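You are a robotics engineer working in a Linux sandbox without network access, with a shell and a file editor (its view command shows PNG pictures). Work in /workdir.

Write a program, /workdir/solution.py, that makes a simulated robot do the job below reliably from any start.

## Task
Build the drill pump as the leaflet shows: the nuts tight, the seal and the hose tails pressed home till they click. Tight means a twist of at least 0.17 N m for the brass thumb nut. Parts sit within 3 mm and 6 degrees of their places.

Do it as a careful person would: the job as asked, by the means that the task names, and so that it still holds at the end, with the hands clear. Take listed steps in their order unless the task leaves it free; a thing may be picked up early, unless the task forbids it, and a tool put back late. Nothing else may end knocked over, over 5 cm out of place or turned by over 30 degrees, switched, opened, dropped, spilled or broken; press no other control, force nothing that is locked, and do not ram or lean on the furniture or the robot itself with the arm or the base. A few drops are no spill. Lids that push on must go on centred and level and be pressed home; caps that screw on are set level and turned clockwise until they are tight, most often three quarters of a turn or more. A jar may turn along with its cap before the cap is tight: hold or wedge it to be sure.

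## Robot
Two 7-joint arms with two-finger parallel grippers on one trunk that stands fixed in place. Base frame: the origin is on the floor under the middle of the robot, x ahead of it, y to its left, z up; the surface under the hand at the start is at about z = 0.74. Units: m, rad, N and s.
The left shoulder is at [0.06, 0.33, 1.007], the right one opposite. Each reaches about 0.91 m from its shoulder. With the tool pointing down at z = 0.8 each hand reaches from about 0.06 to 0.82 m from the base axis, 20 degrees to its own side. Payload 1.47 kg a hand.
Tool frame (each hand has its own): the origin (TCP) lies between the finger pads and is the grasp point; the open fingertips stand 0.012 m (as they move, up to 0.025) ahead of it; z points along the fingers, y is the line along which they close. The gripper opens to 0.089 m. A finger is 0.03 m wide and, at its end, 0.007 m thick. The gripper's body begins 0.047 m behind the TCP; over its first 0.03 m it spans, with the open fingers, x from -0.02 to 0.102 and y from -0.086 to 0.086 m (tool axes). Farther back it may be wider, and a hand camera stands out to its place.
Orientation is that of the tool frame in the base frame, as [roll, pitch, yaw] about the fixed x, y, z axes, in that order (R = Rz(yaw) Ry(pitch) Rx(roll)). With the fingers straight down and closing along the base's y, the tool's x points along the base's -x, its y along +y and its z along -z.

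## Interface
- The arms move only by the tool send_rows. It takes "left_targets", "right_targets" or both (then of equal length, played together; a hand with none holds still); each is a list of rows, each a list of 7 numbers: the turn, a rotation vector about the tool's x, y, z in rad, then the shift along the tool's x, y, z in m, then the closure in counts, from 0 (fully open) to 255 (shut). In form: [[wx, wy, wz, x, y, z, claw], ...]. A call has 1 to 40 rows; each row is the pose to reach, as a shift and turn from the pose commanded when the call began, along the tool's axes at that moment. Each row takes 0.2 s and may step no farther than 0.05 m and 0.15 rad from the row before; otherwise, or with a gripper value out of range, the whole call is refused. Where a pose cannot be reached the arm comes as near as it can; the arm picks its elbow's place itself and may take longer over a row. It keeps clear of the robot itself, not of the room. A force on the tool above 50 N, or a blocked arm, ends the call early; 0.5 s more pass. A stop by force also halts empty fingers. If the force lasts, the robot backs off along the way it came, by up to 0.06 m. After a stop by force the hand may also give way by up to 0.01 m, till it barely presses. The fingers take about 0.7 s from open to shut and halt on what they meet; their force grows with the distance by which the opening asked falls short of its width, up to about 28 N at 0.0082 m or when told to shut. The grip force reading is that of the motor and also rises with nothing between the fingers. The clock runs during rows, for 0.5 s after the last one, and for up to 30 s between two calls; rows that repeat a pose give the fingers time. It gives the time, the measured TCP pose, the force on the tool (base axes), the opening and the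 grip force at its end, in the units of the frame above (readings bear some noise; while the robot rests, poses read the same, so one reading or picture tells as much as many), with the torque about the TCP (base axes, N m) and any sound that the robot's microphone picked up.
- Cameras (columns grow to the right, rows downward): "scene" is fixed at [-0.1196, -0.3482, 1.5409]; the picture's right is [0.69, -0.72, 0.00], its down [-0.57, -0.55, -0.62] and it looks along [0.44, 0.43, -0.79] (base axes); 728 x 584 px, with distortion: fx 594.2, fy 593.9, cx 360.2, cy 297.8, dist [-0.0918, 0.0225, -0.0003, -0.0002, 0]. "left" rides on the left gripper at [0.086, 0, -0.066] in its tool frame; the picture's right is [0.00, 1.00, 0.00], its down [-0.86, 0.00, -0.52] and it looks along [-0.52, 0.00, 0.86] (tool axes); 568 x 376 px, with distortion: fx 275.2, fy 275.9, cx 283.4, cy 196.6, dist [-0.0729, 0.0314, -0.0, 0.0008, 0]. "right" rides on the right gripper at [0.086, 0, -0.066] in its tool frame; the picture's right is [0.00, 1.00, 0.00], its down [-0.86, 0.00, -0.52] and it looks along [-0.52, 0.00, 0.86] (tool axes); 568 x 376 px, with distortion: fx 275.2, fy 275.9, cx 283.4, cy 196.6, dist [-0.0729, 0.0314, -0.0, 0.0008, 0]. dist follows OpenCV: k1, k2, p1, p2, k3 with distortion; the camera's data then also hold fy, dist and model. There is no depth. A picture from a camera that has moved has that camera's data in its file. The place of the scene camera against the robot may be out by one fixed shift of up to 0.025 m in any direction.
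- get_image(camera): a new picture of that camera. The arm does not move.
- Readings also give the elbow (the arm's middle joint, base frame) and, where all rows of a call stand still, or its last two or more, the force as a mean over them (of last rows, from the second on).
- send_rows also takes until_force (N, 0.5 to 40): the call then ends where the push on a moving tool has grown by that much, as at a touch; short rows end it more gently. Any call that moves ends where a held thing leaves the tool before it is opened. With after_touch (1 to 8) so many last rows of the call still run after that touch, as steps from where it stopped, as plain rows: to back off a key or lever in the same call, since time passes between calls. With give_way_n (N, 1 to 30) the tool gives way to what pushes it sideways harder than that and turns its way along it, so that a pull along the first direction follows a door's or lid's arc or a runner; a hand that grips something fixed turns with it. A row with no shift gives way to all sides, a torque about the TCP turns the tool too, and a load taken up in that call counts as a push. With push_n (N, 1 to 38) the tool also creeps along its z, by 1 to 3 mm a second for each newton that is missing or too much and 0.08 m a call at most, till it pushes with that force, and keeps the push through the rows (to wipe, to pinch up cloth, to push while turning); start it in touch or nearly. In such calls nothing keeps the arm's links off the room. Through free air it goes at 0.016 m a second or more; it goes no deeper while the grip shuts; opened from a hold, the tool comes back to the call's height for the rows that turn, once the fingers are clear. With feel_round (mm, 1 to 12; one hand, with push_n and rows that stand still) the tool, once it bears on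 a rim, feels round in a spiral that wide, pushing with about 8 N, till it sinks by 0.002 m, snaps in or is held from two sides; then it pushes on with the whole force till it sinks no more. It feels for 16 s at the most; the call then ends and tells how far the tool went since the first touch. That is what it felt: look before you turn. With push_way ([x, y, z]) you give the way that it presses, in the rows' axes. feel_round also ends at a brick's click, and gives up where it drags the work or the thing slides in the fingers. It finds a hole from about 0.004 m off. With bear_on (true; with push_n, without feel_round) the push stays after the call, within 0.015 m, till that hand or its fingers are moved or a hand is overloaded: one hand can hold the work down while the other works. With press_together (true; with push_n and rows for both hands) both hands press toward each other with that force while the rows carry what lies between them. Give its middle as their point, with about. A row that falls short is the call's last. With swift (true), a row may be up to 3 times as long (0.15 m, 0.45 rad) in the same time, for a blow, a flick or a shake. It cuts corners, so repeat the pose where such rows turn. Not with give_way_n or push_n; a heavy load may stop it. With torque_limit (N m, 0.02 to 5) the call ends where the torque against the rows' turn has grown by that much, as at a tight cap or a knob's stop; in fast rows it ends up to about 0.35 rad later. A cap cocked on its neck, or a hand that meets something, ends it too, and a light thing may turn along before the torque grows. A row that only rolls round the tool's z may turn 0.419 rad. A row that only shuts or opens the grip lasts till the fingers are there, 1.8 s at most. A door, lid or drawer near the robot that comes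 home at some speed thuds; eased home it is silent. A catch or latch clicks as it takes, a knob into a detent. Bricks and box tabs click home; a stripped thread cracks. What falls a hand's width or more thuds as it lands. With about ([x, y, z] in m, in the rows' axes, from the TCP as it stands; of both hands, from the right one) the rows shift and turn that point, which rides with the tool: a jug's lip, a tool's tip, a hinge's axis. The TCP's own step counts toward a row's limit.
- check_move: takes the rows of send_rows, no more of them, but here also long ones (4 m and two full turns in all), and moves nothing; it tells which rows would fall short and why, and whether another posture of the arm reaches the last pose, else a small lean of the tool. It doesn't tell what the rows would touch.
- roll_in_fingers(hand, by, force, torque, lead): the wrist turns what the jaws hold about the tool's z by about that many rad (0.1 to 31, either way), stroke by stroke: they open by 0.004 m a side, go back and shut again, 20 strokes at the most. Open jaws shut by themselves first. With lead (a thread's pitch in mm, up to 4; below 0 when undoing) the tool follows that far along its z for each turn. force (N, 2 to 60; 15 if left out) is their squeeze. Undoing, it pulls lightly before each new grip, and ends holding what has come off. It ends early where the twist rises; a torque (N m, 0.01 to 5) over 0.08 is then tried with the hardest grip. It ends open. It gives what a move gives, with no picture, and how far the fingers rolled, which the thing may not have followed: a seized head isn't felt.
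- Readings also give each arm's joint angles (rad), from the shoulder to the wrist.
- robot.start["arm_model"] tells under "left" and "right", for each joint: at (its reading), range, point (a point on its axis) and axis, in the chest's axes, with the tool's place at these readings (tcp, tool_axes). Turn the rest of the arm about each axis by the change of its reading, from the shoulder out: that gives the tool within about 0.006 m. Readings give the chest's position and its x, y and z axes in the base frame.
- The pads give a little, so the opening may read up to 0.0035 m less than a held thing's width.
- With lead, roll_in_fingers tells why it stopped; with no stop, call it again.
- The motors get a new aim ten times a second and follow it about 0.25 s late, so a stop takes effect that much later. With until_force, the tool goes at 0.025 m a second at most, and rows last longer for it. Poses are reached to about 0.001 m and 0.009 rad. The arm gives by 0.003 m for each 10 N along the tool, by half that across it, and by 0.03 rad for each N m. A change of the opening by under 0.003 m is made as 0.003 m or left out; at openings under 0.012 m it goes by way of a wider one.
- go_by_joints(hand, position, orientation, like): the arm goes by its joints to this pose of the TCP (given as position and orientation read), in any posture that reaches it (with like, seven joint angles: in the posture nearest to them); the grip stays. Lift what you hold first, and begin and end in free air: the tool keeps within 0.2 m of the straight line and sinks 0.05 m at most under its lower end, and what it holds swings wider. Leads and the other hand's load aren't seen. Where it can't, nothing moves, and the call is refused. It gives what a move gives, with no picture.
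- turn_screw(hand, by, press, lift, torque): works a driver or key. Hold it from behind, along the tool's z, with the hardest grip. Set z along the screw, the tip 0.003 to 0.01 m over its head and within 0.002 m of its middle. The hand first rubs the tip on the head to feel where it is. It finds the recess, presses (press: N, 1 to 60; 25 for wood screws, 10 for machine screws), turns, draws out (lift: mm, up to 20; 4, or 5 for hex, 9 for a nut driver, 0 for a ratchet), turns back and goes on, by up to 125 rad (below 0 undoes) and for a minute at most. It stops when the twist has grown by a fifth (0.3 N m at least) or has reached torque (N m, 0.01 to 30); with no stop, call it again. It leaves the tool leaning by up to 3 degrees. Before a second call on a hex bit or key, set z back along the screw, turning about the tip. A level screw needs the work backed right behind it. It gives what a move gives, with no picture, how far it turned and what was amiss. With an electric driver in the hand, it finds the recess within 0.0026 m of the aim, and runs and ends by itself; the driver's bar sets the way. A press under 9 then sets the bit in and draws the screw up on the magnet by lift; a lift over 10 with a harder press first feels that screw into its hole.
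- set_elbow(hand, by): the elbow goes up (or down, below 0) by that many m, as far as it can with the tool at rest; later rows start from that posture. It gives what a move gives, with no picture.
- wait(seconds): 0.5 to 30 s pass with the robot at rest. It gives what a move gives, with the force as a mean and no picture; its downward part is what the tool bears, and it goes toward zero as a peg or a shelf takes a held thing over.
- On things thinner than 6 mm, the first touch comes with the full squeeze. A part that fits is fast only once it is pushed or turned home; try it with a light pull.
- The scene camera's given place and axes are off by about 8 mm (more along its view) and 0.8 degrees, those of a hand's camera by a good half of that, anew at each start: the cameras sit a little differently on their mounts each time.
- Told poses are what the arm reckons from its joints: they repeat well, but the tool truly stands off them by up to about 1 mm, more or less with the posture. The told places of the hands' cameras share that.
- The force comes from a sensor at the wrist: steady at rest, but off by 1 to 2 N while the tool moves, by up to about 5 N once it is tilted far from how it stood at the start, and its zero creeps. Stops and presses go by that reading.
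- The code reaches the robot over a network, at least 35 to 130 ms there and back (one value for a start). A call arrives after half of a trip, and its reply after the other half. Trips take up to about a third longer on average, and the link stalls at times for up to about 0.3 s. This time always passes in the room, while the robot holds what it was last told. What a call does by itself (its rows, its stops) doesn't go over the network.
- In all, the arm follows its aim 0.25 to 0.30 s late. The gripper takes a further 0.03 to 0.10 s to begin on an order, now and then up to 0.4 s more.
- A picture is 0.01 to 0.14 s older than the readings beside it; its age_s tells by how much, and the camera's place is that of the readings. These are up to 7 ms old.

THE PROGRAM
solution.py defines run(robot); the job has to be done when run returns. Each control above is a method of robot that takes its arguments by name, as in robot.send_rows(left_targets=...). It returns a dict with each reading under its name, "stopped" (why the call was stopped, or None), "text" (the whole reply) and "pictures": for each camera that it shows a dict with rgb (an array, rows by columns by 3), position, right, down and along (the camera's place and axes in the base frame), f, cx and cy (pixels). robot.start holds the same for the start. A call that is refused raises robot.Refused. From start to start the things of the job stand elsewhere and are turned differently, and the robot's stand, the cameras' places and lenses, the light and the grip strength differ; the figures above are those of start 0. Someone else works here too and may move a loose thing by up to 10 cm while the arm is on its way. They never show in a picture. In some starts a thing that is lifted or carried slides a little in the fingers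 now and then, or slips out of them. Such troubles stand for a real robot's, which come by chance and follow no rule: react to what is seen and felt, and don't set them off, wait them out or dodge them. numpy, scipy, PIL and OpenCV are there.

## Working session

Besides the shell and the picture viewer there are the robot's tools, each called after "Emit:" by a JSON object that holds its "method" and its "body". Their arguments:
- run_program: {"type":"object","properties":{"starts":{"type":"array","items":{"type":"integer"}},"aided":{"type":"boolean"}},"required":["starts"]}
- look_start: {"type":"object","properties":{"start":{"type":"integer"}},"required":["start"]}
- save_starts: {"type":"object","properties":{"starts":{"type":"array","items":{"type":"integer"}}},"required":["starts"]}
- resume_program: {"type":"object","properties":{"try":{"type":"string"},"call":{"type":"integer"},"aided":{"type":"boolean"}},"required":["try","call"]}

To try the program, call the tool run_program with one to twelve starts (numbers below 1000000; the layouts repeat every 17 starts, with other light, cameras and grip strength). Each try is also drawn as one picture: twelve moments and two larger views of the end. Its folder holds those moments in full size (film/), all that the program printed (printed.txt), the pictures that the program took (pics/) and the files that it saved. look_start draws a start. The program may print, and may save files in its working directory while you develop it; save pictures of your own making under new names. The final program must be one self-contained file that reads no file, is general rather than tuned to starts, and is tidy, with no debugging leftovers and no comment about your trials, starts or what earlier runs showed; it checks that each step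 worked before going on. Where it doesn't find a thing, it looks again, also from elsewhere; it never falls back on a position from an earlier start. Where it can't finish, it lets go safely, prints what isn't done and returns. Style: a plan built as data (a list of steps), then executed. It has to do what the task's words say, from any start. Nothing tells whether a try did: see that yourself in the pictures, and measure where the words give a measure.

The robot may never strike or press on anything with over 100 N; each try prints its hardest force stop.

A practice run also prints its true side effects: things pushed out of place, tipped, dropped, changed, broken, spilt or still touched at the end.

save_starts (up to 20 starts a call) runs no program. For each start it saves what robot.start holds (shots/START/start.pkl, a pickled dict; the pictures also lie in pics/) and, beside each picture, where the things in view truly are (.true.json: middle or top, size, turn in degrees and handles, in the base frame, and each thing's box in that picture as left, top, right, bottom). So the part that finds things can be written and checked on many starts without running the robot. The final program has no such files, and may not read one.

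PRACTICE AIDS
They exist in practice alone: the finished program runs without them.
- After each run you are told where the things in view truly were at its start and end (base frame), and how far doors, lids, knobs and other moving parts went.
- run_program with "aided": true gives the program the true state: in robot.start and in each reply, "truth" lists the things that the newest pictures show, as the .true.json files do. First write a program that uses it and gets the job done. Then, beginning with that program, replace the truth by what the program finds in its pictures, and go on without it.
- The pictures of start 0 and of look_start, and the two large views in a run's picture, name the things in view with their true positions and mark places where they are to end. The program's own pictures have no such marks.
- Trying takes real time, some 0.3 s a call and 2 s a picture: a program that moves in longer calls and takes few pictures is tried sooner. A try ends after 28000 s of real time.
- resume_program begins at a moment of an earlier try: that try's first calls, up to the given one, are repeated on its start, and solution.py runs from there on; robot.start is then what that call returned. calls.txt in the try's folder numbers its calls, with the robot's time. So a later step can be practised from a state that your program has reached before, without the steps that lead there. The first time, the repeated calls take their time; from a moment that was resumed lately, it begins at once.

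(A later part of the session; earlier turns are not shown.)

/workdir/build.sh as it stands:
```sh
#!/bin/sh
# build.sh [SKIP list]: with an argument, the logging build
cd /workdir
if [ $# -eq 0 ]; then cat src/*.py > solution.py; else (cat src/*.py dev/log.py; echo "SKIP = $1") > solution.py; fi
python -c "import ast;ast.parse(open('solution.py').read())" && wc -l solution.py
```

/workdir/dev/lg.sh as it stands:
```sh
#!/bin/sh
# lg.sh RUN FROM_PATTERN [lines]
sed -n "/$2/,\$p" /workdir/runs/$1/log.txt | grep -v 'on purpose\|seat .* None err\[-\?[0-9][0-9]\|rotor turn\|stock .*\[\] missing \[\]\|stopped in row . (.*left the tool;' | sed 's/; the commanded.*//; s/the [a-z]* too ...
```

```bash
cd /workdir; cat src/10_shapes*
```

```text
# ---------------------------------------------------------------- shapes

Solid = namedtuple("Solid", "centre half is_round bore bore_at bevel")


def post(radius, z0, z1, at=(0, 0), bore=0.0, bore_at=None, bevel=0.0):
    return Solid((*at, (z0 + z1) / 2), (radius, radius, (z1 - z0) / 2), True, bore, bore_at or at, bevel)


def block(x0, x1, y0, y1, z0, z1, bore=0.0, bore_at=None, bevel=0.0):
    """A box; its bevel rounds the upright corners."""
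    centre = ((x0 + x1) / 2, (y0 + y1) / 2, (z0 + z1) / 2)
    return Solid(centre, (abs(x1 - x0) / 2, abs(y1 - y0) / 2, abs(z1 - z0) / 2), False, bore,
                 bore_at or centre[:2], bevel)


def ring(radius, z, at=(0, 0)):
    """Points of a level circle, each followed by its direction."""
    count = int(max(12, min(2.5 * radius, 30 + radius)))
    c, s = polar(1.0, (np.arange(count) + 0.5) * 360 / count)
    return np.stack([at[0] + radius * c, at[1] + radius * s, z + 0 * c, -s, c, 0 * c], 1)


def stretch(a, b, trim=0.0):
    """Points of a straight edge, each followed by its direction."""
    a, way = np.array(a, float), np.subtract(b, a)
    length = norm(way) - 2 * trim
    count = int(max(1, min(length / 2.5, 15 + length / 15)))
    along = trim + length * (np.arange(count) + 0.5) / count
    return np.hstack([a + along[:, None] * unit(way), np.tile(unit(way), (count, 1))])


def solid_edges(solid):
    (x, y, z), (a, b, c) = solid.centre, solid.half
    corners = [(x - a, y - b), (x + a, y - b), (x + a, y + b), (x - a, y + b)]
    edges = []
    for level in (z - c, z + c):
        if solid.is_round:
            edges.append(ring(a - solid.bevel, level, (x, y)))
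        else:
            edges += [stretch((*p, level), (*q, level), solid.bevel)
                      for p, q in zip(corners, corners[1:] + corners[:1])]
        if solid.bore:
            edges.append(ring(solid.bore, level, solid.bore_at))
    if not solid.is_round and not solid.bevel and c > 4:
        edges += [stretch((*p, z - c), (*p, z + c)) for p in corners]
    edges = np.vstack(edges)
    return edges[norm(edges[:, :2] - solid.bore_at, axis=1) > solid.bore - 0.1]


def solid_corners(solid):
    """Points whose hull is the solid."""
    if solid.is_round:
        outline = np.transpose(polar(1.0, np.arange(0, 360, 15)))
    else:
        outline = list(product((-1, 1), repeat=2))
    return np.array([(*p, z) for p in outline for z in (-1, 1)]) * solid.half + solid.centre


def solid_core(solid):
    """Points well inside the solid's material."""
    if solid.is_round:
        return ring((solid.half[0] + solid.bore) / 2, solid.centre[2], solid.centre[:2])[::2, :3]
    return np.array(list(product((-0.6, 0, 0.6), repeat=3))) * solid.half + solid.centre


def skin(solids, spacing):
    """Points all over the solids' faces."""
    points = []
    for solid in solids:
        grid = np.array(list(product(*[np.linspace(-1, 1, 2 + int(2 * half / spacing)) for half in solid.half])))
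        grid = grid[abs(grid).max(1) == 1]
        if solid.is_round:
            grid[:, :2] /= np.maximum(1, norm(grid[:, :2], axis=1, keepdims=True))
        points.append(grid * solid.half + solid.centre)
    return np.vstack(points)


def slab_span(start, way, half):
    """Where rays enter and leave the space between two faces."""
    way = np.where(abs(way) < 1e-9, 1e-9, way)
    return -start / way - half / abs(way), -start / way + half / abs(way)


def circle_span(start, way, radius):
    """Where rays enter and leave an upright cylinder; a miss leaves before it enters."""
    speed = np.sum(way ** 2, -1) + 1e-12
    middle = -np.sum(start * way, -1) / speed
    square = middle ** 2 - (np.sum(start ** 2, -1) - radius ** 2) / speed
    half = np.sign(square) * np.sqrt(abs(square))
    return middle - half, middle + half


class Shape:
    """Cylinders and boxes along z, with the edges that a picture of them shows."""

    def __init__(self, solids, marks=()):
        self.solids = solids
        self.centre, self.half, self.is_round, self.bore, self.bore_at, _ = map(np.array, zip(*solids))
        self.hulls = [solid_corners(solid) for solid in solids]
        self.corners = np.vstack(self.hulls)
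        self.middle = (self.corners.min(0) + self.corners.max(0)) / 2
        self.radius = norm(self.corners - self.middle, axis=1).max()
        self.core = np.vstack([solid_core(solid) for solid in solids])
        edges = [solid_edges(solid) for solid in solids]
        self.edges = np.vstack([own[~np.delete(self.holds(own[:, :3], 0.3), k, 1).any(1)]
                                for k, own in enumerate(edges)] + list(marks))

    def holds(self, points, margin):
        """For each point and each solid: whether the point lies within the margin of it."""
        local = points[..., None, :] - self.centre
        inside = (abs(local) < self.half + margin).all(-1)
        inside &= ~self.is_round | (norm(local[..., :2], axis=-1) < self.half[:, 0] + margin)
        return inside & (norm(points[..., None, :2] - self.bore_at, axis=-1) > self.bore - max(margin, 1e-6))

    def outline(self, eye):
        """The edges, and the flanks of the cylinders as seen from the eye."""
        flanks = []
        for (x, y, z), (radius, _, height) in zip(self.centre[self.is_round], self.half[self.is_round]):
            distance = np.hypot(eye[0] - x, eye[1] - y)
            if height > 2 and distance > 1.3 * radius:
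                bearing = np.degrees(np.arctan2(eye[1] - y, eye[0] - x))
                for side in (-1, 1):
                    dx, dy = polar(radius, bearing + side * np.degrees(np.arccos(radius / distance)))
                    flanks.append(stretch((x + dx, y + dy, z - height), (x + dx, y + dy, z + height), 0.7))
        return np.vstack([self.edges] + flanks)

    def hides(self, eye, points, margin):
        """Whether the shape, grown by the margin, stands between the eye and each point."""
        start, way = eye - self.centre, (points - eye)[:, None]
        enter, leave = slab_span(start, way, self.half + margin)
        first, last = circle_span(start[:, :2], way[..., :2], self.half[:, 0] + margin)
        enter = np.maximum(enter.max(-1), np.where(self.is_round, first, 0).clip(0))
        leave = np.minimum(leave.min(-1), np.where(self.is_round, last, 1).clip(None, 1))
        first, last = circle_span(eye[:2] - self.bore_at, way[..., :2], self.bore - margin)
        return ((enter < leave) & ~((self.bore > 0) & (first <= enter) & (leave <= last))).any(1)


STUDS = [polar(46, bearing) for bearing in (0, 120, 240)]
ROTOR_SEAT = shift(z=7)
PORTS = [(0, 76), (0, -76)]
RACK = [shift(-100, y) for y in (115, 160, 205, 250)]        # the slots of the vanes' rack, on the board
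TABLE, RAILS = -12.0, 10.0          # the tops of the table and of the gasket's rails, from the board's
THREAD = 6.0                        # how far a nut is screwed down

BODY = Shape([block(-58, 60, -95, 95, 0, 5.3, bevel=11), post(43, 5.3, 14, bore=5.2),
              post(43, 14, 40, bore=32, bore_at=(-3, 0))]
             + [post(11, 5.3, 40, at) for at in STUDS] + [post(3, 40, 64, at, bevel=1) for at in STUDS]
             + [post(15, 5.3, 40, at, bore=7.15) for at in PORTS]
             + [block(-15, 15, y / 2, y, 5.3, 40, bore=7.15, bore_at=(0, y), bevel=0.1) for _, y in PORTS],
             [ring(3.4, 5.3, at) for at in product((-44, 46), (-80, 80))])
BOARD = Shape([block(-165, 165, -290, 290, TABLE, 0, bevel=8), block(-41, 11, 124, 176, 0, 12, bore=5.2, bevel=3),
               block(-120, -80, 95, 270, 0, 9, bevel=3)]
              + [block(-48, -12, y - 18, y + 18, 0, 14, bore=7.75, bevel=3) for y in (-150, -230)]
              + [block(30, 140, y - 4, y + 4, 0, RAILS, bevel=1) for y in (-185, -225)])
ROTOR = Shape([post(5, 0, 7, bevel=1), post(28, 7, 33), post(5, 33, 79, bevel=1.3)],
              [stretch(*placed(turn(Z, bearing), np.array([(10, y, 33), (27, y, 33)])))
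               for bearing in (0, 90, 180, 270) for y in (-3.3, 3.3)])
VANE = Shape([block(-9, 9, -2.5, 2.5, 0, 24)])
GASKET = Shape([post(43, 0, 3, bore=35)] + [post(11, 0, 3, at, bore=3.5) for at in STUDS])
COVER = Shape([post(43, 0, 7, bore=5.85), post(13.5, 7, 22, bore=5.85)]
              + [post(11, 0, 7, at, bore=3.5) for at in STUDS])
NUT = Shape([post(7, 0, 7, bore=3.3, bevel=0.3), post(11.8, 7, 18, bore=3.3, bevel=0.3)])
SEAL = Shape([post(17.2, 0, 7, bore=13.5), post(17.2, 7, 13, bore=6.1)])
TAIL = Shape([post(7, 0, 12, bore=4, bevel=0.7), post(12.3, 12, 25, bore=4, bevel=0.5),
              post(6.8, 25, 50, bore=4, bevel=1.2)])

# The room beyond the board's ends and back that is left to the tub, the shirts and the leaning leaflets.
SURROUNDINGS = Shape([block(-92, 280, 323, 600, TABLE, 74), block(-70, 280, 350, 600, TABLE, 135),
                      block(-175, 280, -600, -318, TABLE, 60)]
                     + [block(275 + 0.36 * z, 700, -600, 600, TABLE, z + 50) for z in range(0, 250, 50)])
SHOULDER = Shape([post(100, -400, 400)])

HAND = [block(-22, 22, -52, 52, -77, -47), block(-37, 37, -52, 52, -150, -77), block(-55, -37, -30, 30, -118, -80),
        block(66, 108, -21, 21, -100, -58), block(37, 87, -15, 15, -125, -85), post(45, -210, -150)]
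WIDEST = 88.9
CAMERA = np.array([86.4, 0, -66.4])         # a hand's camera and its line of sight, in the tool's frame
SIGHT = np.array([-0.5173, 0, 0.8558])


def fingertips(opening):
    """How far the fingertips stand ahead of the TCP."""
    return np.sqrt(55 ** 2 - (opening / 2 - 9) ** 2) - 30.04


@lru_cache(maxsize=None)
def fingers(opening):
    tip, face = fingertips(opening), opening / 2
    links = [(15, 0, 7, 0, 39), (13, 0, 13, 10, 52), (7, 8, 30, 45, 68), (7, 25, 50, 60, 85)]
    return Shape([block(-x, x, side * (face + y0), side * (face + y1), tip - z1, tip - z0)
                  for x, y0, y1, z0, z1 in links for side in (-1, 1)])


@lru_cache(maxsize=None)
def gripper_points(narrow, wide):
    """Close-set points on the fingers' ends and wide-set ones on the rest, between two openings."""
    both = fingers(narrow).solids, fingers(wide).solids
    return (skin([solid for solids in both for solid in solids[:4]], 5.5),
            skin([solid for solids in both for solid in solids[4:]] + HAND, 13))


class Thing:
    """A shape at a pose."""

    def __init__(self, shape, pose):
        self.shape, self.pose = shape, pose

    @property
    def middle(self):
        return placed(self.pose, self.shape.middle[None])[0]

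    def hides(self, eye, points, margin):
        local = placed(inv(self.pose), np.vstack([eye, points]))
        rays, towards = unit(local[1:] - local[0]), self.shape.middle - local[0]
        near = norm(np.cross(rays, towards), axis=1) < self.shape.radius + margin
        hidden = np.zeros(len(points), bool)
        if near.any():
            hidden[near] = self.shape.hides(local[0], local[1:][near], margin)
        return hidden
```

```bash
cd /workdir; ./build.sh; ls runs | tail -8; dev/lg.sh 028_start6 'slide vane 1' 90
```

```text
1640 solution.py
027_start5
027_start9
028_start1
028_start2
028_start3
028_start6
028_start7
028_start8
== slide vane 1 into its slot (t176, real 252, v25)
pick vane left cost7.3 final=True part [389, 135, 753] tilt0.0 yaw-0.2 tooltilt 0>0
v25 close vane True m0.59 moved[0, -0, -0][-0, -0, 0] err[0, -0, 1]
DROPPED
let go at [384, 131, 811] tilt1.1 yaw-0.1 w0.0
pick vane right cost7.0 final=True part [390, 179, 753] tilt0.0 yaw-0.2 tooltilt 0>0
v36 close vane True m0.41 moved[-1, -0, -0][-0, -0, 0] err[-0, -0, 1]
v37 grip m0.01  err[-0, -0, 1]
let go at [543, 19, 781] tilt0.2 yaw-0.6 w4.8
== slide vane 2 into its slot (t273, real 356, v39)
pick vane right cost7.1 final=True part [390, 224, 753] tilt0.0 yaw-0.2 tooltilt 0>0
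v39 close vane True m0.50 moved[-2, 1, -0][-0, -0, 0] err[-1, 0, 1]
DROPPED
let go at [392, 227, 810] tilt1.8 yaw-0.2 w0.0
stock [524, 20, 753] tilt0.0 yaw-0.3 [] missing ['vane']
pick vane right cost8.1 final=True part [388, 270, 753] tilt0.0 yaw-0.2 tooltilt 0>0
v50 close vane True m0.44 moved[0, 0, 0][0, -0, -0] err[-1, 1, 1]
v51 grip m0.05  err[-1, 0, 1]
let go at [525, 41, 781] tilt0.5 yaw-91.3 w4.8
== slide vane 3 into its slot (t389, real 480, v53)
pick vane left cost19.0 final=False part [454, 142, 756] tilt82.8 yaw156.5 tooltilt 53>30
v53 close vane False m0.25 moved[1, -0, 0][-0, -1, 0] err[-0, -0, 3] tilt83/90
TROUBLE in pick the vane is not where it was w26.5
stock [524, 20, 754] tilt0.0 yaw-0.3 [('vane', 0.41)] missing []
pick vane left cost19.2 final=False part [455, 142, 756] tilt83.9 yaw154.9 tooltilt 54>30
v64 close vane False m0.35 moved[0, -0, -0][1, 0, 0] err[-0, -0, 3] tilt84/90
TROUBLE in pick the vane is not where it was w25.6
TROUBLE in put_in the vane is hemmed in w88.8
TROUBLE in put_in the vane is hemmed in w88.8
PUSH left cost10.6 [269, -246, 780] to [311, -246, 780]
TROUBLE in put_in the vane is hemmed in w0.0
pick vane right cost14.8 final=False part [396, 224, 760] tilt44.6 yaw-169.4 tooltilt 17>30
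v105 close vane True m0.48 moved[-2, 0, -0][1, 0, -2] err[-1, -0, 2] tilt44/50
DROPPED
let go at [390, 221, 813] tilt43.5 yaw-172.4 w0.0
pick vane right cost26.2 final=False part [340, 251, 756] tilt87.2 yaw-9.2 tooltilt 6>0
v116 close vane True m0.59 moved[1, 0, -0][-0, 1, 0] err[0, 2, 3]
TROUBLE in pick the fingers did not get the vane w0.0
pick vane right cost31.0 final=False part [349, 154, 753] tilt82.9 yaw171.1 tooltilt 10>0
v127 close vane True m0.62 moved[0, -0, 0][1, 1, -1] err[-0, 0, 1] tilt84/90
v128 grip m0.16  err[0, 0, 0] tilt90/96
t950 r until3 at [371, -130, 781] w17.2 FORCE
let go at [400, -130, 757] tilt90.2 yaw90.1 w17.2
pick vane left cost20.5 final=False part [400, -130, 756] tilt90.2 yaw90.1 tooltilt 60>30
v129 close vane True m0.68 moved[-26, 0, 0][1, 179, 1] err[-1, 0, 2]
pick vane left cost25.8 final=False part [374, -130, 756] tilt89.0 yaw89.2 tooltilt 1>0
v130 close vane True m0.65 moved[2, -1, -0][-0, -1, 1] err[0, -0, 2]
TROUBLE in pick the fingers did not get the vane w0.0
pick vane right cost24.9 final=False part [375, -131, 756] tilt85.7 yaw88.1 tooltilt 4>0
v141 close vane True m0.65 moved[1, -0, -0][1, -1, 1] err[0, -0, 3]
TROUBLE in pick the fingers did not get the vane w0.0
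pick vane left cost26.4 final=False part [377, -125, 756] tilt84.7 yaw88.5 tooltilt 5>0
v152 close vane True m0.64 moved[-1, 1, -0][1, 0, -2] err[-2, 1, 3]
TROUBLE in pick the fingers did not get the vane w0.0
```

```bash
cd /workdir; cat src/20_vision*; cat dev/rv.py
```

```text
# ---------------------------------------------------------------- pictures

class View:
    """A picture of a hand's camera, taken at rest."""

    def __init__(self, picture, arm):
        self.arm, self.picture = arm, picture
        axes = squared_up([picture["right"], picture["down"], picture["along"]]).T
        self.told = frame(axes, 1000 * np.array(picture["position"]))
        self.image = cv2.GaussianBlur(picture["rgb"].astype(np.float32), (0, 0), 0.6)
        self.fingers = Thing(fingers(round(arm.width)), arm.pose)
        self.mount = np.eye(4)          # what the arm was off by in this posture
        self.clear = self.beside([self.fingers])

    @property
    def pose(self):
        return self.told @ self.arm.mount @ self.mount

    def lens(self, local):
        """Pixels of points given in the camera's frame."""
        picture = self.picture
        k1, k2, p1, p2, k3 = picture["dist"]
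        x, y = np.clip(local[:, :2] / np.maximum(local[:, 2:], 1), -1.5, 1.5).T
        r = x * x + y * y
        gain = 1 + r * (k1 + r * (k2 + r * k3))
        return np.stack([picture["f"] * (x * gain + 2 * p1 * x * y + p2 * (r + 2 * x * x)) + picture["cx"],
                         picture["fy"] * (y * gain + p1 * (r + 2 * y * y) + 2 * p2 * x * y) + picture["cy"]], 1)

    def pixels(self, points):
        return self.lens(placed(inv(self.pose), points))

    def at(self, image, pixels):
        """An image's values at the pixels; those outside it read its border."""
        return image[np.clip(np.rint(pixels[..., 1]).astype(int), 0, image.shape[0] - 1),
                     np.clip(np.rint(pixels[..., 0]).astype(int), 0, image.shape[1] - 1)]

    def beside(self, things):
        """An image that is true away from the things and from the picture's border."""
        mask = np.zeros(self.image.shape[:2], np.uint8)
        mask[2:-2, 2:-2] = 1
        for thing in things:
            for hull in thing.shape.hulls:
                cv2.fillConvexPoly(mask, cv2.convexHull(self.pixels(placed(thing.pose, hull)).astype(np.int32)), 0)
        return cv2.erode(mask, np.ones((7, 7), np.uint8)) > 0

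    def shows(self, points, others=()):
        """Whether each point is in the picture, with neither the fingers nor other things in front of it."""
        shown = self.at(self.clear, self.pixels(points))
        for thing in others:
            shown[shown] = ~thing.hides(self.pose[:3, 3], points[shown], -0.4)
        return shown

    def coloured(self, colour):
        """An image of how well each pixel has a colour (0 to 1)."""
        return colour(*np.moveaxis(self.image * self.arm.white_balance.astype(np.float32) + 4, 2, 0))

    def share(self, colour, points):
        """How well the picture has a colour at the points."""
        return self.at(self.coloured(colour), self.pixels(points)).mean()

    @cached_property
    def grain(self):
        """An image of complex numbers: the edges' strength (up to 1) at twice the angle of their normal."""
        slope = cv2.Sobel(self.image, -1, 1, 0) / 8 + 1j * cv2.Sobel(self.image, -1, 0, 1) / 8
        return ndimage.gaussian_filter(np.sum(slope ** 2, 2) / (np.sum(abs(slope) ** 2, 2) + 60), 1.0)

    def outline(self, thing, others):
        """A thing's edge points that should show here: in its frame, as pixels, and the edges' normals."""
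        eye = (inv(thing.pose) @ self.pose)[:3, 3]
        edges = thing.shape.outline(eye)
        edges = edges[~thing.shape.hides(eye, edges[:, :3], -0.3)]
        edges = edges[self.shows(placed(thing.pose, edges[:, :3]), others)]
        pixels = self.pixels(placed(thing.pose, edges[:, :3]))
        along = unit(self.pixels(placed(thing.pose, edges[:, :3] + 0.1 * edges[:, 3:])) - pixels)
        return edges[:, :3], pixels, along[:, ::-1] * (-1, 1)

    def nearest_edges(self, pixels, normals, reach):
        """How far along each normal the likeliest edge lies, and how clear it is (0 to 1)."""
        if not len(pixels):
            return np.zeros(0), np.zeros(0)
        steps = np.arange(-reach - 1, reach + 1.01, 0.5)
        spots = pixels[:, None] + steps[:, None] * normals[:, None]
        aside = (normals[:, ::-1] * (-1, 1))[:, None]
        profile = sum(cv2.remap(self.image, (spots + k * aside).astype(np.float32), None, cv2.INTER_CUBIC)
                      for k in (-1, 0, 1)) / 3
        slope, steps = norm(profile[:, 2:] - profile[:, :-2], axis=2), steps[2:-2]
        before, here, after = slope[:, :-2], slope[:, 1:-1], slope[:, 2:]
        peaks = here * ((here >= before) & (here >= after))
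        best = np.arange(len(pixels)), np.argmax(np.sqrt(peaks) * np.exp(-0.5 * (steps / reach) ** 2), 1)
        bend = np.minimum(before[best] - 2 * here[best] + after[best], -1e-6)
        offsets = steps[best[1]] + 0.25 * np.clip((before[best] - after[best]) / bend, -2, 2)
        return offsets, np.clip(peaks[best] / 6 - 0.5, 0, 1)


def moved_by(thing, step, axes):
    """The thing's pose after a shift and a turn about its middle, both given along the axes."""
    middle = thing.middle
    return frame(rotation_by(axes @ step[3:]), middle + axes @ step[:3]) @ shift(*-middle) @ thing.pose


def slack(level=20.0, upward=20.0, tilt=30.0, spin=30.0):
    """How far a fit may doubt a pose: shifts in mm and turns in degrees."""
    return np.r_[level, level, upward, np.radians([tilt, tilt, spin])]


def fit(things, views, others, reaches, doubt, axes=np.eye(3), cameras=(), camera_doubt=slack(6, 6, 1, 1)):
    """Moves the things, and the mounts of some arms or views, until the outlines lie on the pictures' edges."""
    doubt = np.r_[np.tile(doubt, len(things)), np.tile(camera_doubt, len(cameras))]
    total = np.zeros(len(doubt))
    for reach in reaches:
        slopes, offsets, clarity = [], [], []
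        for (k, thing), view in product(enumerate(things), views):
            points, pixels, normals = view.outline(thing, [t for t in others if t is not thing])
            found = view.nearest_edges(pixels, normals, reach)
            points = placed(thing.pose, points)
            local = placed(inv(view.pose), points)
            by_local = np.stack([np.sum((view.lens(local + 0.1 * axis) - pixels) * normals, 1) / 0.1
                                 for axis in np.eye(3)], 1)
            by_base = by_local @ view.pose[:3, :3].T
            rows = np.zeros((len(points), len(total) // 6, 6))
            rows[:, k] = np.hstack([by_base @ axes, np.cross(points - thing.middle, by_base) @ axes])
            for place, camera in enumerate(cameras, len(things)):
                if camera in (view, view.arm):
                    rows[:, place] = -np.hstack([by_local, np.cross(local, by_local)])
            slopes.append(rows.reshape(len(points), len(total)))
            offsets.append(found[0])
            clarity.append(found[1])
        slopes, offsets, clarity = map(np.concatenate, (slopes, offsets, clarity))
        step = np.zeros(len(total))
        for scale in np.array([4, 2, 1, 1, 1]) * max(0.3, reach / 6):
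            weighted = slopes.T * clarity / (1 + ((offsets - slopes @ step) / scale) ** 2)
            step = np.linalg.solve(weighted @ slopes + np.diag(doubt ** -2), weighted @ offsets - total / doubt ** 2)
        total += step
        for thing, own in zip(things, step.reshape(-1, 6)):
            thing.pose = moved_by(thing, own, axes)
        for camera, own in zip(cameras, step.reshape(-1, 6)[len(things):]):
            camera.mount = camera.mount @ frame(rotation_by(own[3:]), own[:3])


def agreement(thing, views, others):
    """The share of a thing's outline that the pictures bear out; lines that run one way only count for half."""
    ways = np.array(polar(1.0, np.arange(0, 180, 22.5)))
    borne = count = 0
    for view in views:
        _, pixels, normals = view.outline(thing, [t for t in others if t is not thing])
        offsets, clarity = view.nearest_edges(pixels, normals, 1.5)
        weights = (normals @ ways) ** 4
        shares = clarity / (1 + (offsets / 0.8) ** 4) @ weights / (weights.sum(0) + 0.5)
        borne, count = borne + len(pixels) * (shares.mean() + shares.min()) / 2, count + len(pixels)
    return borne / (count + 10)


def ramp(value, low, high):
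    return np.clip((value - low) / (high - low), 0, 1)


def blue(r, g, b):
    return ramp(b / r, 1.02, 1.25)


def green(r, g, b):
    return ramp(g / np.maximum(r, b), 1.1, 1.3)


def red(r, g, b):
    return ramp(r / g, 1.5, 1.9) * ramp(b / g, 0.55, 0.75)


def brass(r, g, b):
    return np.maximum(ramp(b / g, 0.62, 0.42), ramp(g, 190, 230) * ramp(b / g, 0.95, 0.85)) * ramp(r / g, 0.8, 0.9)


def dark(r, g, b):
    return np.maximum(ramp(b / r, 0.75, 0.9) * ramp(g, 125, 85), ramp(g, 55, 35)) * ramp(b / r, 1.5, 1.3)


def grey(r, g, b):
    return ramp(b / r, 0.65, 0.85)


def pale(r, g, b):
    return ramp(b / r, 0.85, 0.97) * ramp(b / r, 1.3, 1.15) * ramp(g, 120, 190)


BOARD_COLOUR = np.array([135.0, 105.0, 85.0])


def attitudes(tilts, spins=(0,)):
    """Ways for a thing to lie: every tilt towards all sides, with every spin about its own axis."""
    found = []
    for tilt in tilts:
        bearings = np.linspace(0, 360, 1 + int(22 * np.sin(np.radians(tilt))), endpoint=False)
        found += [turn(Z, bearing) @ turn(Y, tilt) @ turn(Z, spin) for bearing in bearings for spin in spins]
    return found


def likely_places(kind, views, alike, grid):
    """The points of a grid (heights, rows, columns) that show the kind's colour, those in a patch of its size first."""
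    points = grid.reshape(-1, 3)
    votes, count = 0, 0.5
    for view in views:
        shown = view.shows(points)
        votes = votes + shown * view.at(view.coloured(kind.colour) * view.beside(alike), view.pixels(points))
        count = count + shown
    share = (votes / count).reshape(grid.shape[:3])
    cells = kind.shape.radius / norm(grid[0, 0, 1] - grid[0, 0, 0])
    inner, outer = (ndimage.gaussian_filter(share, (0, size, size), mode="nearest").ravel()
                    for size in (cells / 2.5, cells))
    patch = np.where(inner > 0.08, inner - 0.8 * outer, -1)
    while patch.max() > -1:
        place = points[patch.argmax()]
        patch[norm(points[:, :2] - place[:2], axis=1) < 1.1 * kind.shape.radius] = -1
        yield place


def resting(shape, attitude):
    """The pose of a shape that lies so on the plane z = 0, its middle over the origin."""
    corners, middle = placed(attitude, shape.corners), placed(attitude, shape.middle[None])[0]
    return shift(-middle[0], -middle[1], -corners[:, 2].min()) @ attitude


def lattice(span, step, heights=(0,)):
    steps = np.arange(-span, span + step / 2, step)
    return np.array(list(product(steps, steps, heights)))


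def search(kind, views, others, poses, moves, doubt, axes=np.eye(3)):
    """Tries each pose with each move and fits the likeliest few; gives the best pose and its merit (0 to 1)."""
    middle = Thing(kind.shape, poses[0]).middle
    core = kind.shape.core[::1 + len(kind.shape.core) // 30]
    cues = [(view, cv2.blur(view.coloured(kind.colour), (3, 3)),
             view.pixels(middle + moves)[:, None] - view.pixels(middle[None])) for view in views]
    guesses = []
    for pose in poses:
        score = np.zeros(len(moves))
        for view, colour, slides in cues:
            _, pixels, normals = view.outline(Thing(kind.shape, pose), [])
            every = slice(None, None, 1 + len(pixels) // 120)
            wanted = (normals[every, 0] - 1j * normals[every, 1]) ** 2
            score += (view.at(view.grain, pixels[every] + slides) @ wanted).real / (len(wanted) + 10)
            score += 0.4 * view.at(colour, view.pixels(placed(pose, core)) + slides).mean(1)
        guesses.append((score.max(), shift(*moves[score.argmax()]) @ pose))
    best, merit = None, -1.0
    for rank, (_, pose) in enumerate(sorted(guesses, key=lambda guess: -guess[0])[:20]):
        if rank > 3 and not 0.3 < merit < 0.62:         # clearly there, or clearly not
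            break
        thing = Thing(kind.shape, pose)
        fit([thing], views, others, (4, 3, 2, 1.5), doubt, axes)
        points = placed(thing.pose, core)
        hue = np.concatenate([view.at(colour, view.pixels(points[view.shows(points, others)]))
                              for view, colour, _ in cues])
        own = agreement(thing, views, others) * min(1, 0.4 + hue.sum() / (len(hue) + 1))
        if own > merit:
            best, merit = thing.pose, own
    return best, merit


# replay of logged views
exec(open('/workdir/dev/data.py').read())
KN={k.name:k for k in KINDS}
def logged(run):
    return pickle.load(open(glob.glob(f'/workdir/runs/{run}/views.pkl')[0],'rb'))
def restore(x):
    a=FakeArm(x['hand']); a.pose,a.width,a.mount,a.white_balance=x['pose'],x['width'],x['mount'],x['wb']; a.chain=Chain(ST,x['hand'])
    v=View(x['picture'],a); sc=Scene([a])
    if x['body'] is not None:
        sc.set_up(x['body']); sc.board.pose=sc.surroundings.pose=x['board']
    sc.loose=[Part(KN[n],p) for n,p in x['loose']]; sc.fitted=[Part(KN[n],p) for n,p in x['fitted']]
    held=Part(KN[x['held'][0]],a.pose@inv(x['held'][1])) if x['held'] else None
    return v,sc,held
if __name__=='__main__' and sys.argv[0].endswith('rv.py'):
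    L=logged(sys.argv[1]); ims=[]; mode=os.environ.get('M','')
    for n in sys.argv[2:]:
        x=L[int(n)]; v,sc,held=restore(x)
        th=[] if 'n' in mode else [t for t in [sc.body,held]+sc.fitted+sc.loose if t]
        z=float(os.environ.get('Z',0))
        im=draw(v,th,zoom=z,half=int(200/z),centre=placed(x['pose'],np.array([[0,0,float(os.environ.get('D',55))]]))[0]) if z else draw(v,th)
        cv2.putText(im,n,(4,16),0,0.6,(255,255,0),2); ims.append(im)
    sheet(ims,min(len(ims),3 if z else 2))
```

```bash
cd /workdir; Z=3 python dev/rv.py 028_start6 116 127 129 130 141 152; sed -n '/v127 close/,$p' runs/028_start6/log.txt | cut -c1-220 | head -40
```

```text
   v127 close vane True m0.62 moved[0.9, -0.0, 0.1][1.0, 1.0, -1.0] err[-0.4, 0.6, 1.1] tilt84/90
   v128 grip m0.16 slid[0.0, 0.0, 0.0][-0.0, -0.0, 0.0] err[0.7, 0.3, 0.2] tilt90/96
   t950 r until3 at [371.2, -130.3, 781.2] w17.2 F[-0.4, -0.1, 1.1] j3 -0.08 FORCE
   let go at [400.4, -130.6, 757.2] tilt90.2 yaw90.1 w17.2
  pick vane left cost20.5 final=False part [400.4, -130.6, 756.1] tilt90.2 yaw90.1 tooltilt 60>30
   v129 close vane True m0.68 moved[-26.2, 0.3, 0.0][1.0, 179.0, 1.0] err[-1.8, 0.5, 2.4]
  pick vane left cost25.8 final=False part [374.2, -130.3, 756.1] tilt89.0 yaw89.2 tooltilt 1>0
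   v130 close vane True m0.65 moved[2.1, -1.0, -0.1][-0.0, -1.0, 1.0] err[0.3, -0.3, 2.6]
   TROUBLE in pick the fingers did not get the vane w0.0
   t1004 l  at [392.6, -131.6, 809.1] w0.0 F[-0.3, -0.4, -0.4] j3 0.579 stopped in row 3 (left hand): the held thing left the tool; the commanded pose is now the measured one
   v136 rotor turn -0.8 true -1.0
   v131 seat vane None err[-21.0, -20.6, 2.0]
   stock [524.8, 20.0, 753.9] tilt0.0 yaw-0.2 [] missing []
  pick vane right cost24.9 final=False part [375.0, -131.6, 756.2] tilt85.7 yaw88.1 tooltilt 4>0
   v141 close vane True m0.65 moved[1.0, -0.6, -0.1][1.0, -1.0, 1.0] err[0.0, -0.4, 3.1]
   t1076 r  at [392.6, -132.4, 782.2] w0.0 F[-0.5, -0.1, 1.1] j3 0.264 stopped in row 1 (right hand): the held thing left the tool; the commanded pose is now the measured one
   TROUBLE in pick the fingers did not get the vane w0.0
   v146 rotor turn -0.7 true -1.0
   v142 seat vane None err[-21.5, -19.7, 1.9]
   stock [524.3, 20.9, 753.9] tilt0.0 yaw-0.2 [] missing []
  pick vane left cost26.4 final=False part [377.2, -125.2, 756.2] tilt84.7 yaw88.5 tooltilt 5>0
   v152 close vane True m0.64 moved[-1.5, 1.2, -0.1][1.0, 0.0, -2.0] err[-2.3, 1.4, 3.1]
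   TROUBLE in pick the fingers did not get the vane w0.0
```

View /workdir/v/a.png

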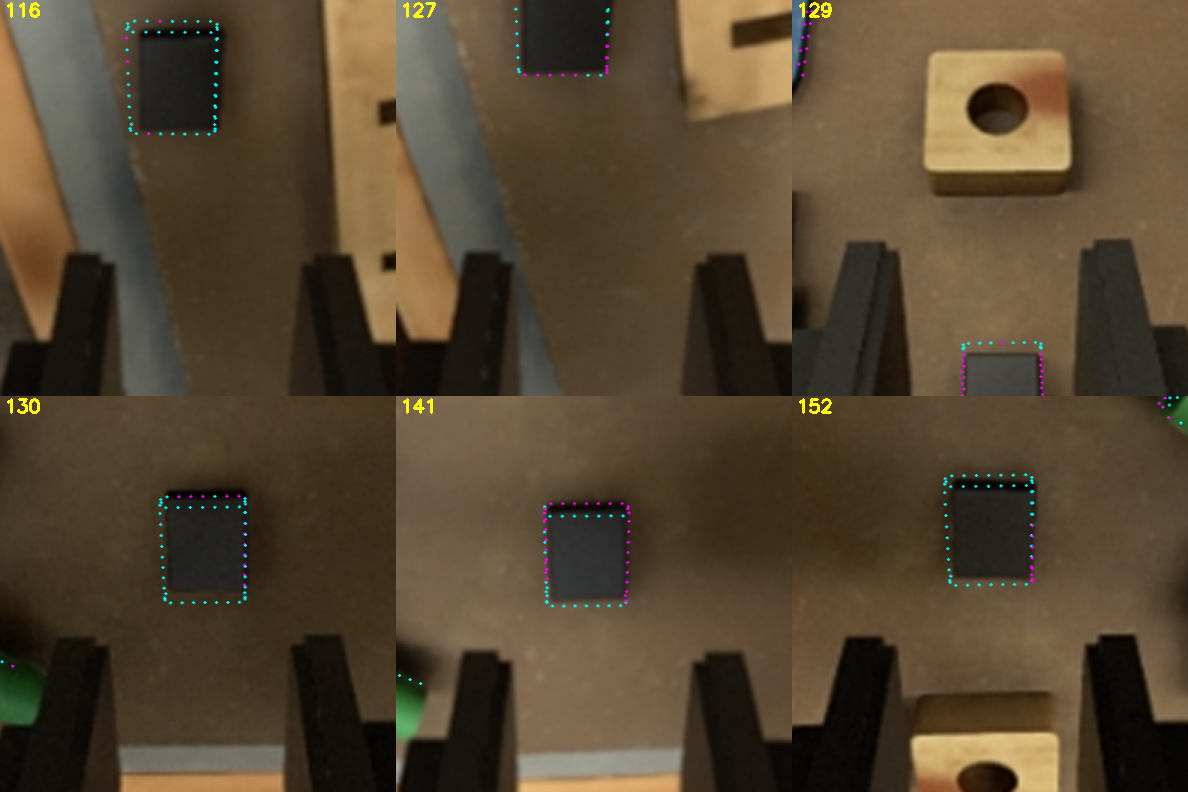

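```bash
cd /workdir; for s in 3 7; do echo "#### $s"; dev/lg.sh 028_start$s 'slide vane 1' 200 | grep -v 'grip m\|let go at.*w0.0\|let go at.*w4' | tail -42; done; cat dev/t_drop.py
```

```text
#### 3
DROPPED
stock [525, -78, 752] tilt0.0 yaw0.0 [('vane', 0.49), ('vane', 0.48)] missing []
pick vane right cost7.1 final=True part [390, 169, 752] tilt0.0 yaw0.1 tooltilt 0>0
v36 close vane True m0.46 moved[-1, 1, -0][-0, -0, -0] err[-1, 1, 0]
pick vane left cost7.3 final=True part [389, 81, 752] tilt0.0 yaw0.0 tooltilt 0>0
v47 close vane True m0.52 moved[1, -1, -0][-0, -0, 0] err[0, -0, 0]
== slide vane 2 into its slot (t342, real 383, v50)
pick vane left cost7.4 final=True part [389, 126, 752] tilt0.0 yaw0.0 tooltilt 0>0
v50 close vane True m0.53 moved[1, -1, -0][-0, -0, 0] err[0, -0, 0]
DROPPED
pick vane right cost7.1 final=True part [390, 169, 752] tilt0.0 yaw0.1 tooltilt 0>0
v61 close vane True m0.45 moved[-1, 1, 0][0, -0, -0] err[-0, 1, 0]
== slide vane 3 into its slot (t443, real 496, v64)
pick vane right cost6.2 final=True part [339, 117, 752] tilt0.0 yaw-176.1 tooltilt 0>0
v64 close vane True m0.66 moved[-0, -0, -0][0, 0, 1] err[-1, 0, 0] tilt0/180
DROPPED
TROUBLE in put_in the vane is hemmed in w88.8
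TROUBLE in put_in the vane is hemmed in w88.8
refused the left arm was refused: it found no way there; nothing moved
refused the left arm was refused: it found no way there; nothing moved
refused the left arm was refused: it found no way there; nothing moved
refused the left arm was refused: it found no way there; nothing moved
stock [525, -78, 753] tilt0.0 yaw-0.0 [('vane', 0.41)] missing []
TROUBLE in put_in the vane is hemmed in w88.8
PUSH right cost-6.0 [354, 102, 779] to [347, 143, 779]
TROUBLE in put_in the vane is hemmed in w0.0
PUSH right cost-6.2 [348, 185, 779] to [340, 144, 779]
TROUBLE in put_in the vane is hemmed in w0.0
refused the left arm was refused: it found no way there; nothing moved
refused the left arm was refused: it found no way there; nothing moved
refused the left arm was refused: it found no way there; nothing moved
refused the left arm was refused: it found no way there; nothing moved
pick vane left cost27.2 final=False part [351, 127, 752] tilt84.3 yaw84.0 tooltilt 8>0
v121 close vane True m0.65 moved[0, -1, 0][-1, -0, -0] err[0, 0, -0] tilt85/90
t838 l until3 at [326, 126, 780] w25.6 FORCE
TROUBLE in put_in the vane is hemmed in w88.8
TROUBLE in put_in the vane is hemmed in w88.8
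refused the left arm was refused: it found no way there; nothing moved
refused the left arm was refused: it found no way there; nothing moved
refused the left arm was refused: it found no way there; nothing moved
refused the left arm was refused: it found no way there; nothing moved
TROUBLE in put_in the vane is hemmed in w88.8
#### 7
== slide vane 1 into its slot (t171, real 230, v25)
pick vane left cost7.5 final=True part [340, 135, 752] tilt0.0 yaw-0.2 tooltilt 0>0
v25 close vane True m0.57 moved[-0, -0, 0][0, -0, 0] err[-0, -0, 0]
DROPPED
pick vane right cost7.1 final=True part [340, 224, 752] tilt0.0 yaw-0.1 tooltilt 0>0
v36 close vane True m0.43 moved[-0, 0, -0][-0, -0, -0] err[-0, -0, 0]
== slide vane 2 into its slot (t269, real 333, v39)
pick vane right cost7.1 final=True part [339, 179, 752] tilt0.0 yaw-0.1 tooltilt 0>0
v39 close vane True m0.62 moved[0, 0, -0][-0, -0, -0] err[-0, -0, 0]
DROPPED
pick vane right cost8.0 final=True part [340, 269, 752] tilt0.0 yaw-0.1 tooltilt 0>0
v50 close vane True m0.47 moved[-0, 0, 0][0, -0, -0] err[-0, 0, 0]
== slide vane 3 into its slot (t374, real 442, v53)
pick vane right cost29.4 final=False part [372, 178, 761] tilt84.1 yaw-178.2 tooltilt 24>60
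v53 close vane True m0.69 moved[20, -0, 0][-4, -174, -1] err[-2, -0, 0]
PUSH right cost-2.9 [384, 200, 779] to [377, 159, 779]
TROUBLE in put_in the vane is hemmed in w0.0
PUSH left cost4.7 [371, 165, 779] to [378, 123, 779]
TROUBLE in put_in the vane is hemmed in w0.0
TROUBLE in put_in the vane is hemmed in w88.9
TROUBLE in put_in the vane is hemmed in w88.9
TROUBLE in put_in the vane is hemmed in w88.9
TROUBLE in put_in the vane is hemmed in w88.9
TROUBLE in put_in the vane is hemmed in w88.9
TROUBLE in put_in the vane is hemmed in w88.9
TROUBLE in put_in the vane is hemmed in w88.9
TROUBLE in put_in the vane is hemmed in w88.9
# how often is a dropped part without a grip?
exec(open('/workdir/dev/data.py').read())
SEATS=[(ROTOR_KIND,shift(z=7))]+[(VANE_KIND,turn(Z,90*k)@shift(19.1,0,16)) for k in range(4)]+[(GASKET_KIND,shift(z=40)),(COVER_KIND,shift(z=43))]+[(NUT_KIND,shift(*a,56)) for a in STUDS]+[(SEAL_KIND,shift(z=59))]+[(TAIL_KIND,shift(*a,30)) for a in PORTS]
ATT={'rotor':[18,18,90],'vane':[0],'gasket':[0],'cover':[0],'thumb nut':[0,90,90,180],'seal':[0,90,180,180],'hose tail':[90,90,90,0]}
import copy
rng=np.random.default_rng(int(sys.argv[1])); only=os.environ.get('K','')
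for s in map(int,sys.argv[1:]):
    sc,V,T=scene_of(s); line=''; t0=time.time()
    for kind,seat in SEATS:
        part=next(p for p in sc.loose if p.kind is kind); others=[p for p in sc.loose if p.kind is kind and p is not part]
        rel=sc.relief(but=part); home=part.middle
        for trial in range(1 if only in kind.name else 0):
            for _ in range(500):
                att=turn(Z,rng.uniform(0,360))@(turn(X,90) if kind is VANE_KIND else turn(Y,rng.choice(ATT[kind.name])))
                xy=home[:2]+rng.normal(0,25,2); P=shift(*xy,0)@resting(kind.shape,att); pts=placed(P,skin(kind.shape.solids,4)); h=rel.heights(pts,0)
                floor=rel.heights(np.r_[xy,0],0)
                if floor<sc.level+11 and rel.lack(P,skin(kind.shape.solids,4),0)<floor+.5 and xy[0]>sc.board.pose[0,3]-190: break
            part.pose=shift(z=floor)@P; keep=sc.loose; 
            for o in others: o.kind=copy.copy(kind)
            seq=''
            for step in range(5):
                pl=Planner(sc,part,sc.arms[0],[]); m=next_move([pl],sc.body.pose@seat)
                if np.isinf(m.cost):
                    pu=pl.push()
                    if np.isinf(pu.cost): seq+='FAIL'; break
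                    seq+='P%.0f '%pu.cost; part.pose=shift(*30*unit(pu.last[:3,3]-pu.first[:3,3]))@part.pose; continue
                seq+=('%.0f'%m.cost)+('' if m.part is part else 'n')+' '
                m.part.pose=shift(z=rel.lack(m.goal,part.shape.corners,0).clip(-12,0))@m.goal
                if m.is_final: break
            else: seq+='LOOP'
            for o in others: o.kind=kind
            if 'P' in seq or 'L' in seq or kind is not VANE_KIND and seq.count(' ')>1: line+=f"{kind.name[-4:]}({angle_between(att[:3,2],Z):.0f}@{np.round((inv(sc.board.pose)@np.r_[xy,0,1])[:2]).astype(int)}) {seq}; "
        sc.loose.remove(part); sc.fitted.append(part); part.pose=sc.body.pose@seat@shift(z=-6*(kind is NUT_KIND))
    print(s%17,line,'%.0fs'%(time.time()-t0),flush=True)
```

```bash
cd /workdir; grep -n 'meet the other' runs/028_start2/log.txt | head -3; sed -n '/pick vane right.*part \[25/,$p' runs/028_start2/log.txt | cut -c1-260 | head -24; grep NOREACH runs/028_start8/log.txt | head -1 | cut -c1-700; cat dev/data.py
```

```text
48:   t405 r  at [254.0, 188.4, 844.5] w12.8 F[-0.1, 0.0, 0.0] j3 0.382 right hand out of reach, approached as far as the arm can: row 1 (row 1: the arm would meet the other arm; sho
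49:   t406 r  at [254.2, 188.2, 844.3] w12.8 F[0.1, -0.4, -0.2] j3 0.382 right hand out of reach, approached as far as the arm can: row 1 (row 1: the arm would meet the other arm; sho
50:   t407 r  at [254.2, 188.2, 844.4] w12.8 F[0.1, 0.0, -0.1] j3 0.382 right hand out of reach, approached as far as the arm can: row 1 (row 1: the arm would meet the other arm; sho
   NOREACH 15 [491.0, -38.7, 1019.9] tilt179.9 yaw172.7 [311.7, 226.1, 833.3] tilt145.1 yaw174.5 [0.597, 0.143, -0.002, 1.716, -0.002, 1.283, -2.419] right hand would fall short: row 13, 14, 15 (row 13: the arm would meet the other arm; short by 0.035 m and 0.052 rad; no clear posture reaches the last pose from here; it does with the tool turned by [0.035, 0.262, -0.017] rad about the base axes)
import pickle,glob,json,sys,time,os
for f in sorted(glob.glob('/workdir/src/*.py')): exec(compile(open(f).read(),f,'exec'))
from PIL import Image
class FakeArm:
    def __init__(s,h): s.hand=h; s.mount=np.eye(4); s.white_balance=np.ones(3)
def load(start):
    d=glob.glob(f'/workdir/runs/0[12][019]_start{start}/data.pkl')[0]; D=pickle.load(open(d,'rb'))
    arms={h:FakeArm(h) for h in('left','right')}; V=[]; T=[]
    for x in D:
        a=arms[x['hand']]; a.pose=x['pose']; a.width=x['width']; v=View(x['picture'],a); v.tag=x['tag']; V.append(v)
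        for t in x['truth'] or []:
            if 'centre' in t and not any(u['name']==t['name'] and norm(np.subtract(u['centre'],t['centre']))<.015 for u in T): T.append(t)
    return arms,V,T
def draw(view,things,others=(),zoom=1,half=None,centre=None):
    img=view.picture['rgb']; c=np.array([284,188.]) if centre is None else view.pixels(np.array([centre],float))[0]
    hs=np.array([284,188]) if half is None else np.array([half,half])
    M=np.array([[zoom,0,zoom*(hs[0]-c[0])],[0,zoom,zoom*(hs[1]-c[1])]],float); im=cv2.warpAffine(img,M,tuple(int(x) for x in 2*hs*zoom),flags=cv2.INTER_CUBIC)
    for t in things:
        _,px,n=view.outline(t,[o for o in list(things)+list(others) if o is not t]); off,cl=view.nearest_edges(px,n,1.5)
        for p,o,k in zip(px@M[:,:2].T+M[:,2],off,cl): cv2.circle(im,(int(p[0]*16),int(p[1]*16)),14,(255,0,255) if abs(o)<.8 and k>.5 else (0,255,255),-1,cv2.LINE_AA,4)
    return im
def sheet(ims,cols,out='/workdir/v/a.png'):
    ims=list(ims)
    while len(ims)%cols: ims.append(ims[0]*0)
    Image.fromarray(np.vstack([np.hstack(ims[i:i+cols]) for i in range(0,len(ims),cols)])).save(out)
ST=pickle.load(open('/workdir/shots/0/start.pkl','rb'))
def scene_of(s,loose=True):
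    arms,V,T=load(s); b,bo,m,L=pickle.load(open(f'/workdir/dev/found{s}.pkl','rb'))
    for h,a in arms.items(): a.chain=Chain(ST,h); a.mount,a.white_balance=m[h]; a.side=1 if h=='left' else -1
    sc=Scene(list(arms.values())); sc.set_up(b); sc.board.pose=sc.surroundings.pose=bo
    if loose: sc.loose=[Part([k for k in KINDS if k.name==n][0],p) for n,p in L]
    return sc,V,T
```

```bash
cd /workdir; sed -n '44,75p' runs/028_start2/log.txt | cut -c1-330
```

```text
   v52 rotor turn -0.1 true 0.0
== slide vane 3 into its slot (t399, real 460, v53)
  pick vane right cost8.4 final=True part [266.2, 186.9, 753.1] tilt22.1 yaw4.5 tooltilt 22>0
   v53 close vane True m0.58 moved[-2.2, -2.2, -0.0][-0.0, 0.0, -4.0] err[-0.4, -2.4, -0.8] tilt22/121
   t405 r  at [254.0, 188.4, 844.5] w12.8 F[-0.1, 0.0, 0.0] j3 0.382 right hand out of reach, approached as far as the arm can: row 1 (row 1: the arm would meet the other arm; sho
   t406 r  at [254.2, 188.2, 844.3] w12.8 F[0.1, -0.4, -0.2] j3 0.382 right hand out of reach, approached as far as the arm can: row 1 (row 1: the arm would meet the other arm; sho
   t407 r  at [254.2, 188.2, 844.4] w12.8 F[0.1, 0.0, -0.1] j3 0.382 right hand out of reach, approached as far as the arm can: row 1 (row 1: the arm would meet the other arm; sho
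   t414 r  at [255.1, 186.3, 831.6] w4.8 F[0.1, 0.1, -0.3] j3 0.351 right hand out of reach, approached as far as the arm can: row 1 (row 1: the arm would meet the other arm; sho
   TROUBLE in insert the right arm did not get through: out of reach w4.8
   NOREACH 30 [255.1, 186.3, 856.5] tilt156.3 yaw0.1 [300.7, 68.1, 812.8] tilt179.9 yaw180.0 [1.033, 0.466, 0.351, 1.885, -0.731, 0.942, 1.843] right hand would fall short: row 1, 2, 3 (row 1: the arm would meet the other arm; short by 0.025 m and 0.0 rad; another posture of the arm reaches the last pose)
   TROUBLE in lay_down the right arm has no way to its goal w4.8
   let go at [267.9, 183.8, 794.4] tilt23.7 yaw0.1 w4.8
   t416 r  at [254.7, 186.7, 832.8] w12.8 F[0.0, -0.3, -0.3] j3 0.353 right hand out of reach, approached as far as the arm can: row 1 (row 1: the arm would meet the other arm; sho heard: thud, thud
   t417 r  at [254.7, 186.7, 832.7] w12.8 F[0.0, -0.4, 0.0] j3 0.353 right hand out of reach, approached as far as the arm can: row 1 (row 1: the arm would meet the other arm; sho
   t418 r  at [254.7, 186.7, 832.7] w12.8 F[-0.3, -0.2, -0.3] j3 0.353 right hand out of reach, approached as far as the arm can: row 1 (row 1: the arm would meet the other arm; sho
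   t418 r  at [254.7, 186.7, 832.7] w12.8 F[-0.2, -0.2, -0.3] j3 0.353 right hand out of reach, approached as far as the arm can: row 1 (row 1: the arm would meet the other arm; sho
   t419 r  at [254.7, 186.7, 832.7] w12.8 F[0.0, -0.1, -0.1] j3 0.353 right hand out of reach, approached as far as the arm can: row 1 (row 1: the arm would meet the other arm; sho
   t420 r  at [254.7, 186.7, 832.7] w12.8 F[-0.3, 0.0, -0.3] j3 0.353 right hand out of reach, approached as far as the arm can: row 1 (row 1: the arm would meet the other arm; sho
   t422 r  at [254.7, 186.7, 832.7] w88.8 F[0.0, -0.2, -0.3] j3 0.353 right hand out of reach, approached as far as the arm can: row 1 (row 1: the arm would meet the other arm; sho
   t423 r  at [254.7, 186.7, 832.7] w88.8 F[0.0, -0.5, -0.2] j3 0.353 right hand out of reach, approached as far as the arm can: row 1 (row 1: the arm would meet the other arm; sho
   v57 rotor turn -0.6 true 0.0
   v54 seat vane None err[-19.7, -20.4, 1.0]
   stock [425.1, 69.3, 753.0] tilt0.1 yaw-0.1 [] missing ['vane']
   TROUBLE in put_in the vane is hemmed in w88.3
   v69 rotor turn -0.1 true 0.0
   v64 seat vane None err[-20.2, -21.1, 0.9]
   stock [424.6, 68.7, 752.9] tilt0.1 yaw-0.4 [('vane', 0.4)] missing []
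   TROUBLE in put_in the vane is hemmed in w88.8
   v77 rotor turn -0.3 true 0.0
   v74 seat vane None err[-19.7, -20.4, 0.9]
   stock [425.1, 69.2, 752.8] tilt0.1 yaw-0.5 [('vane', 0.37)] missing []
   TROUBLE in put_in the vane is hemmed in w88.3
```

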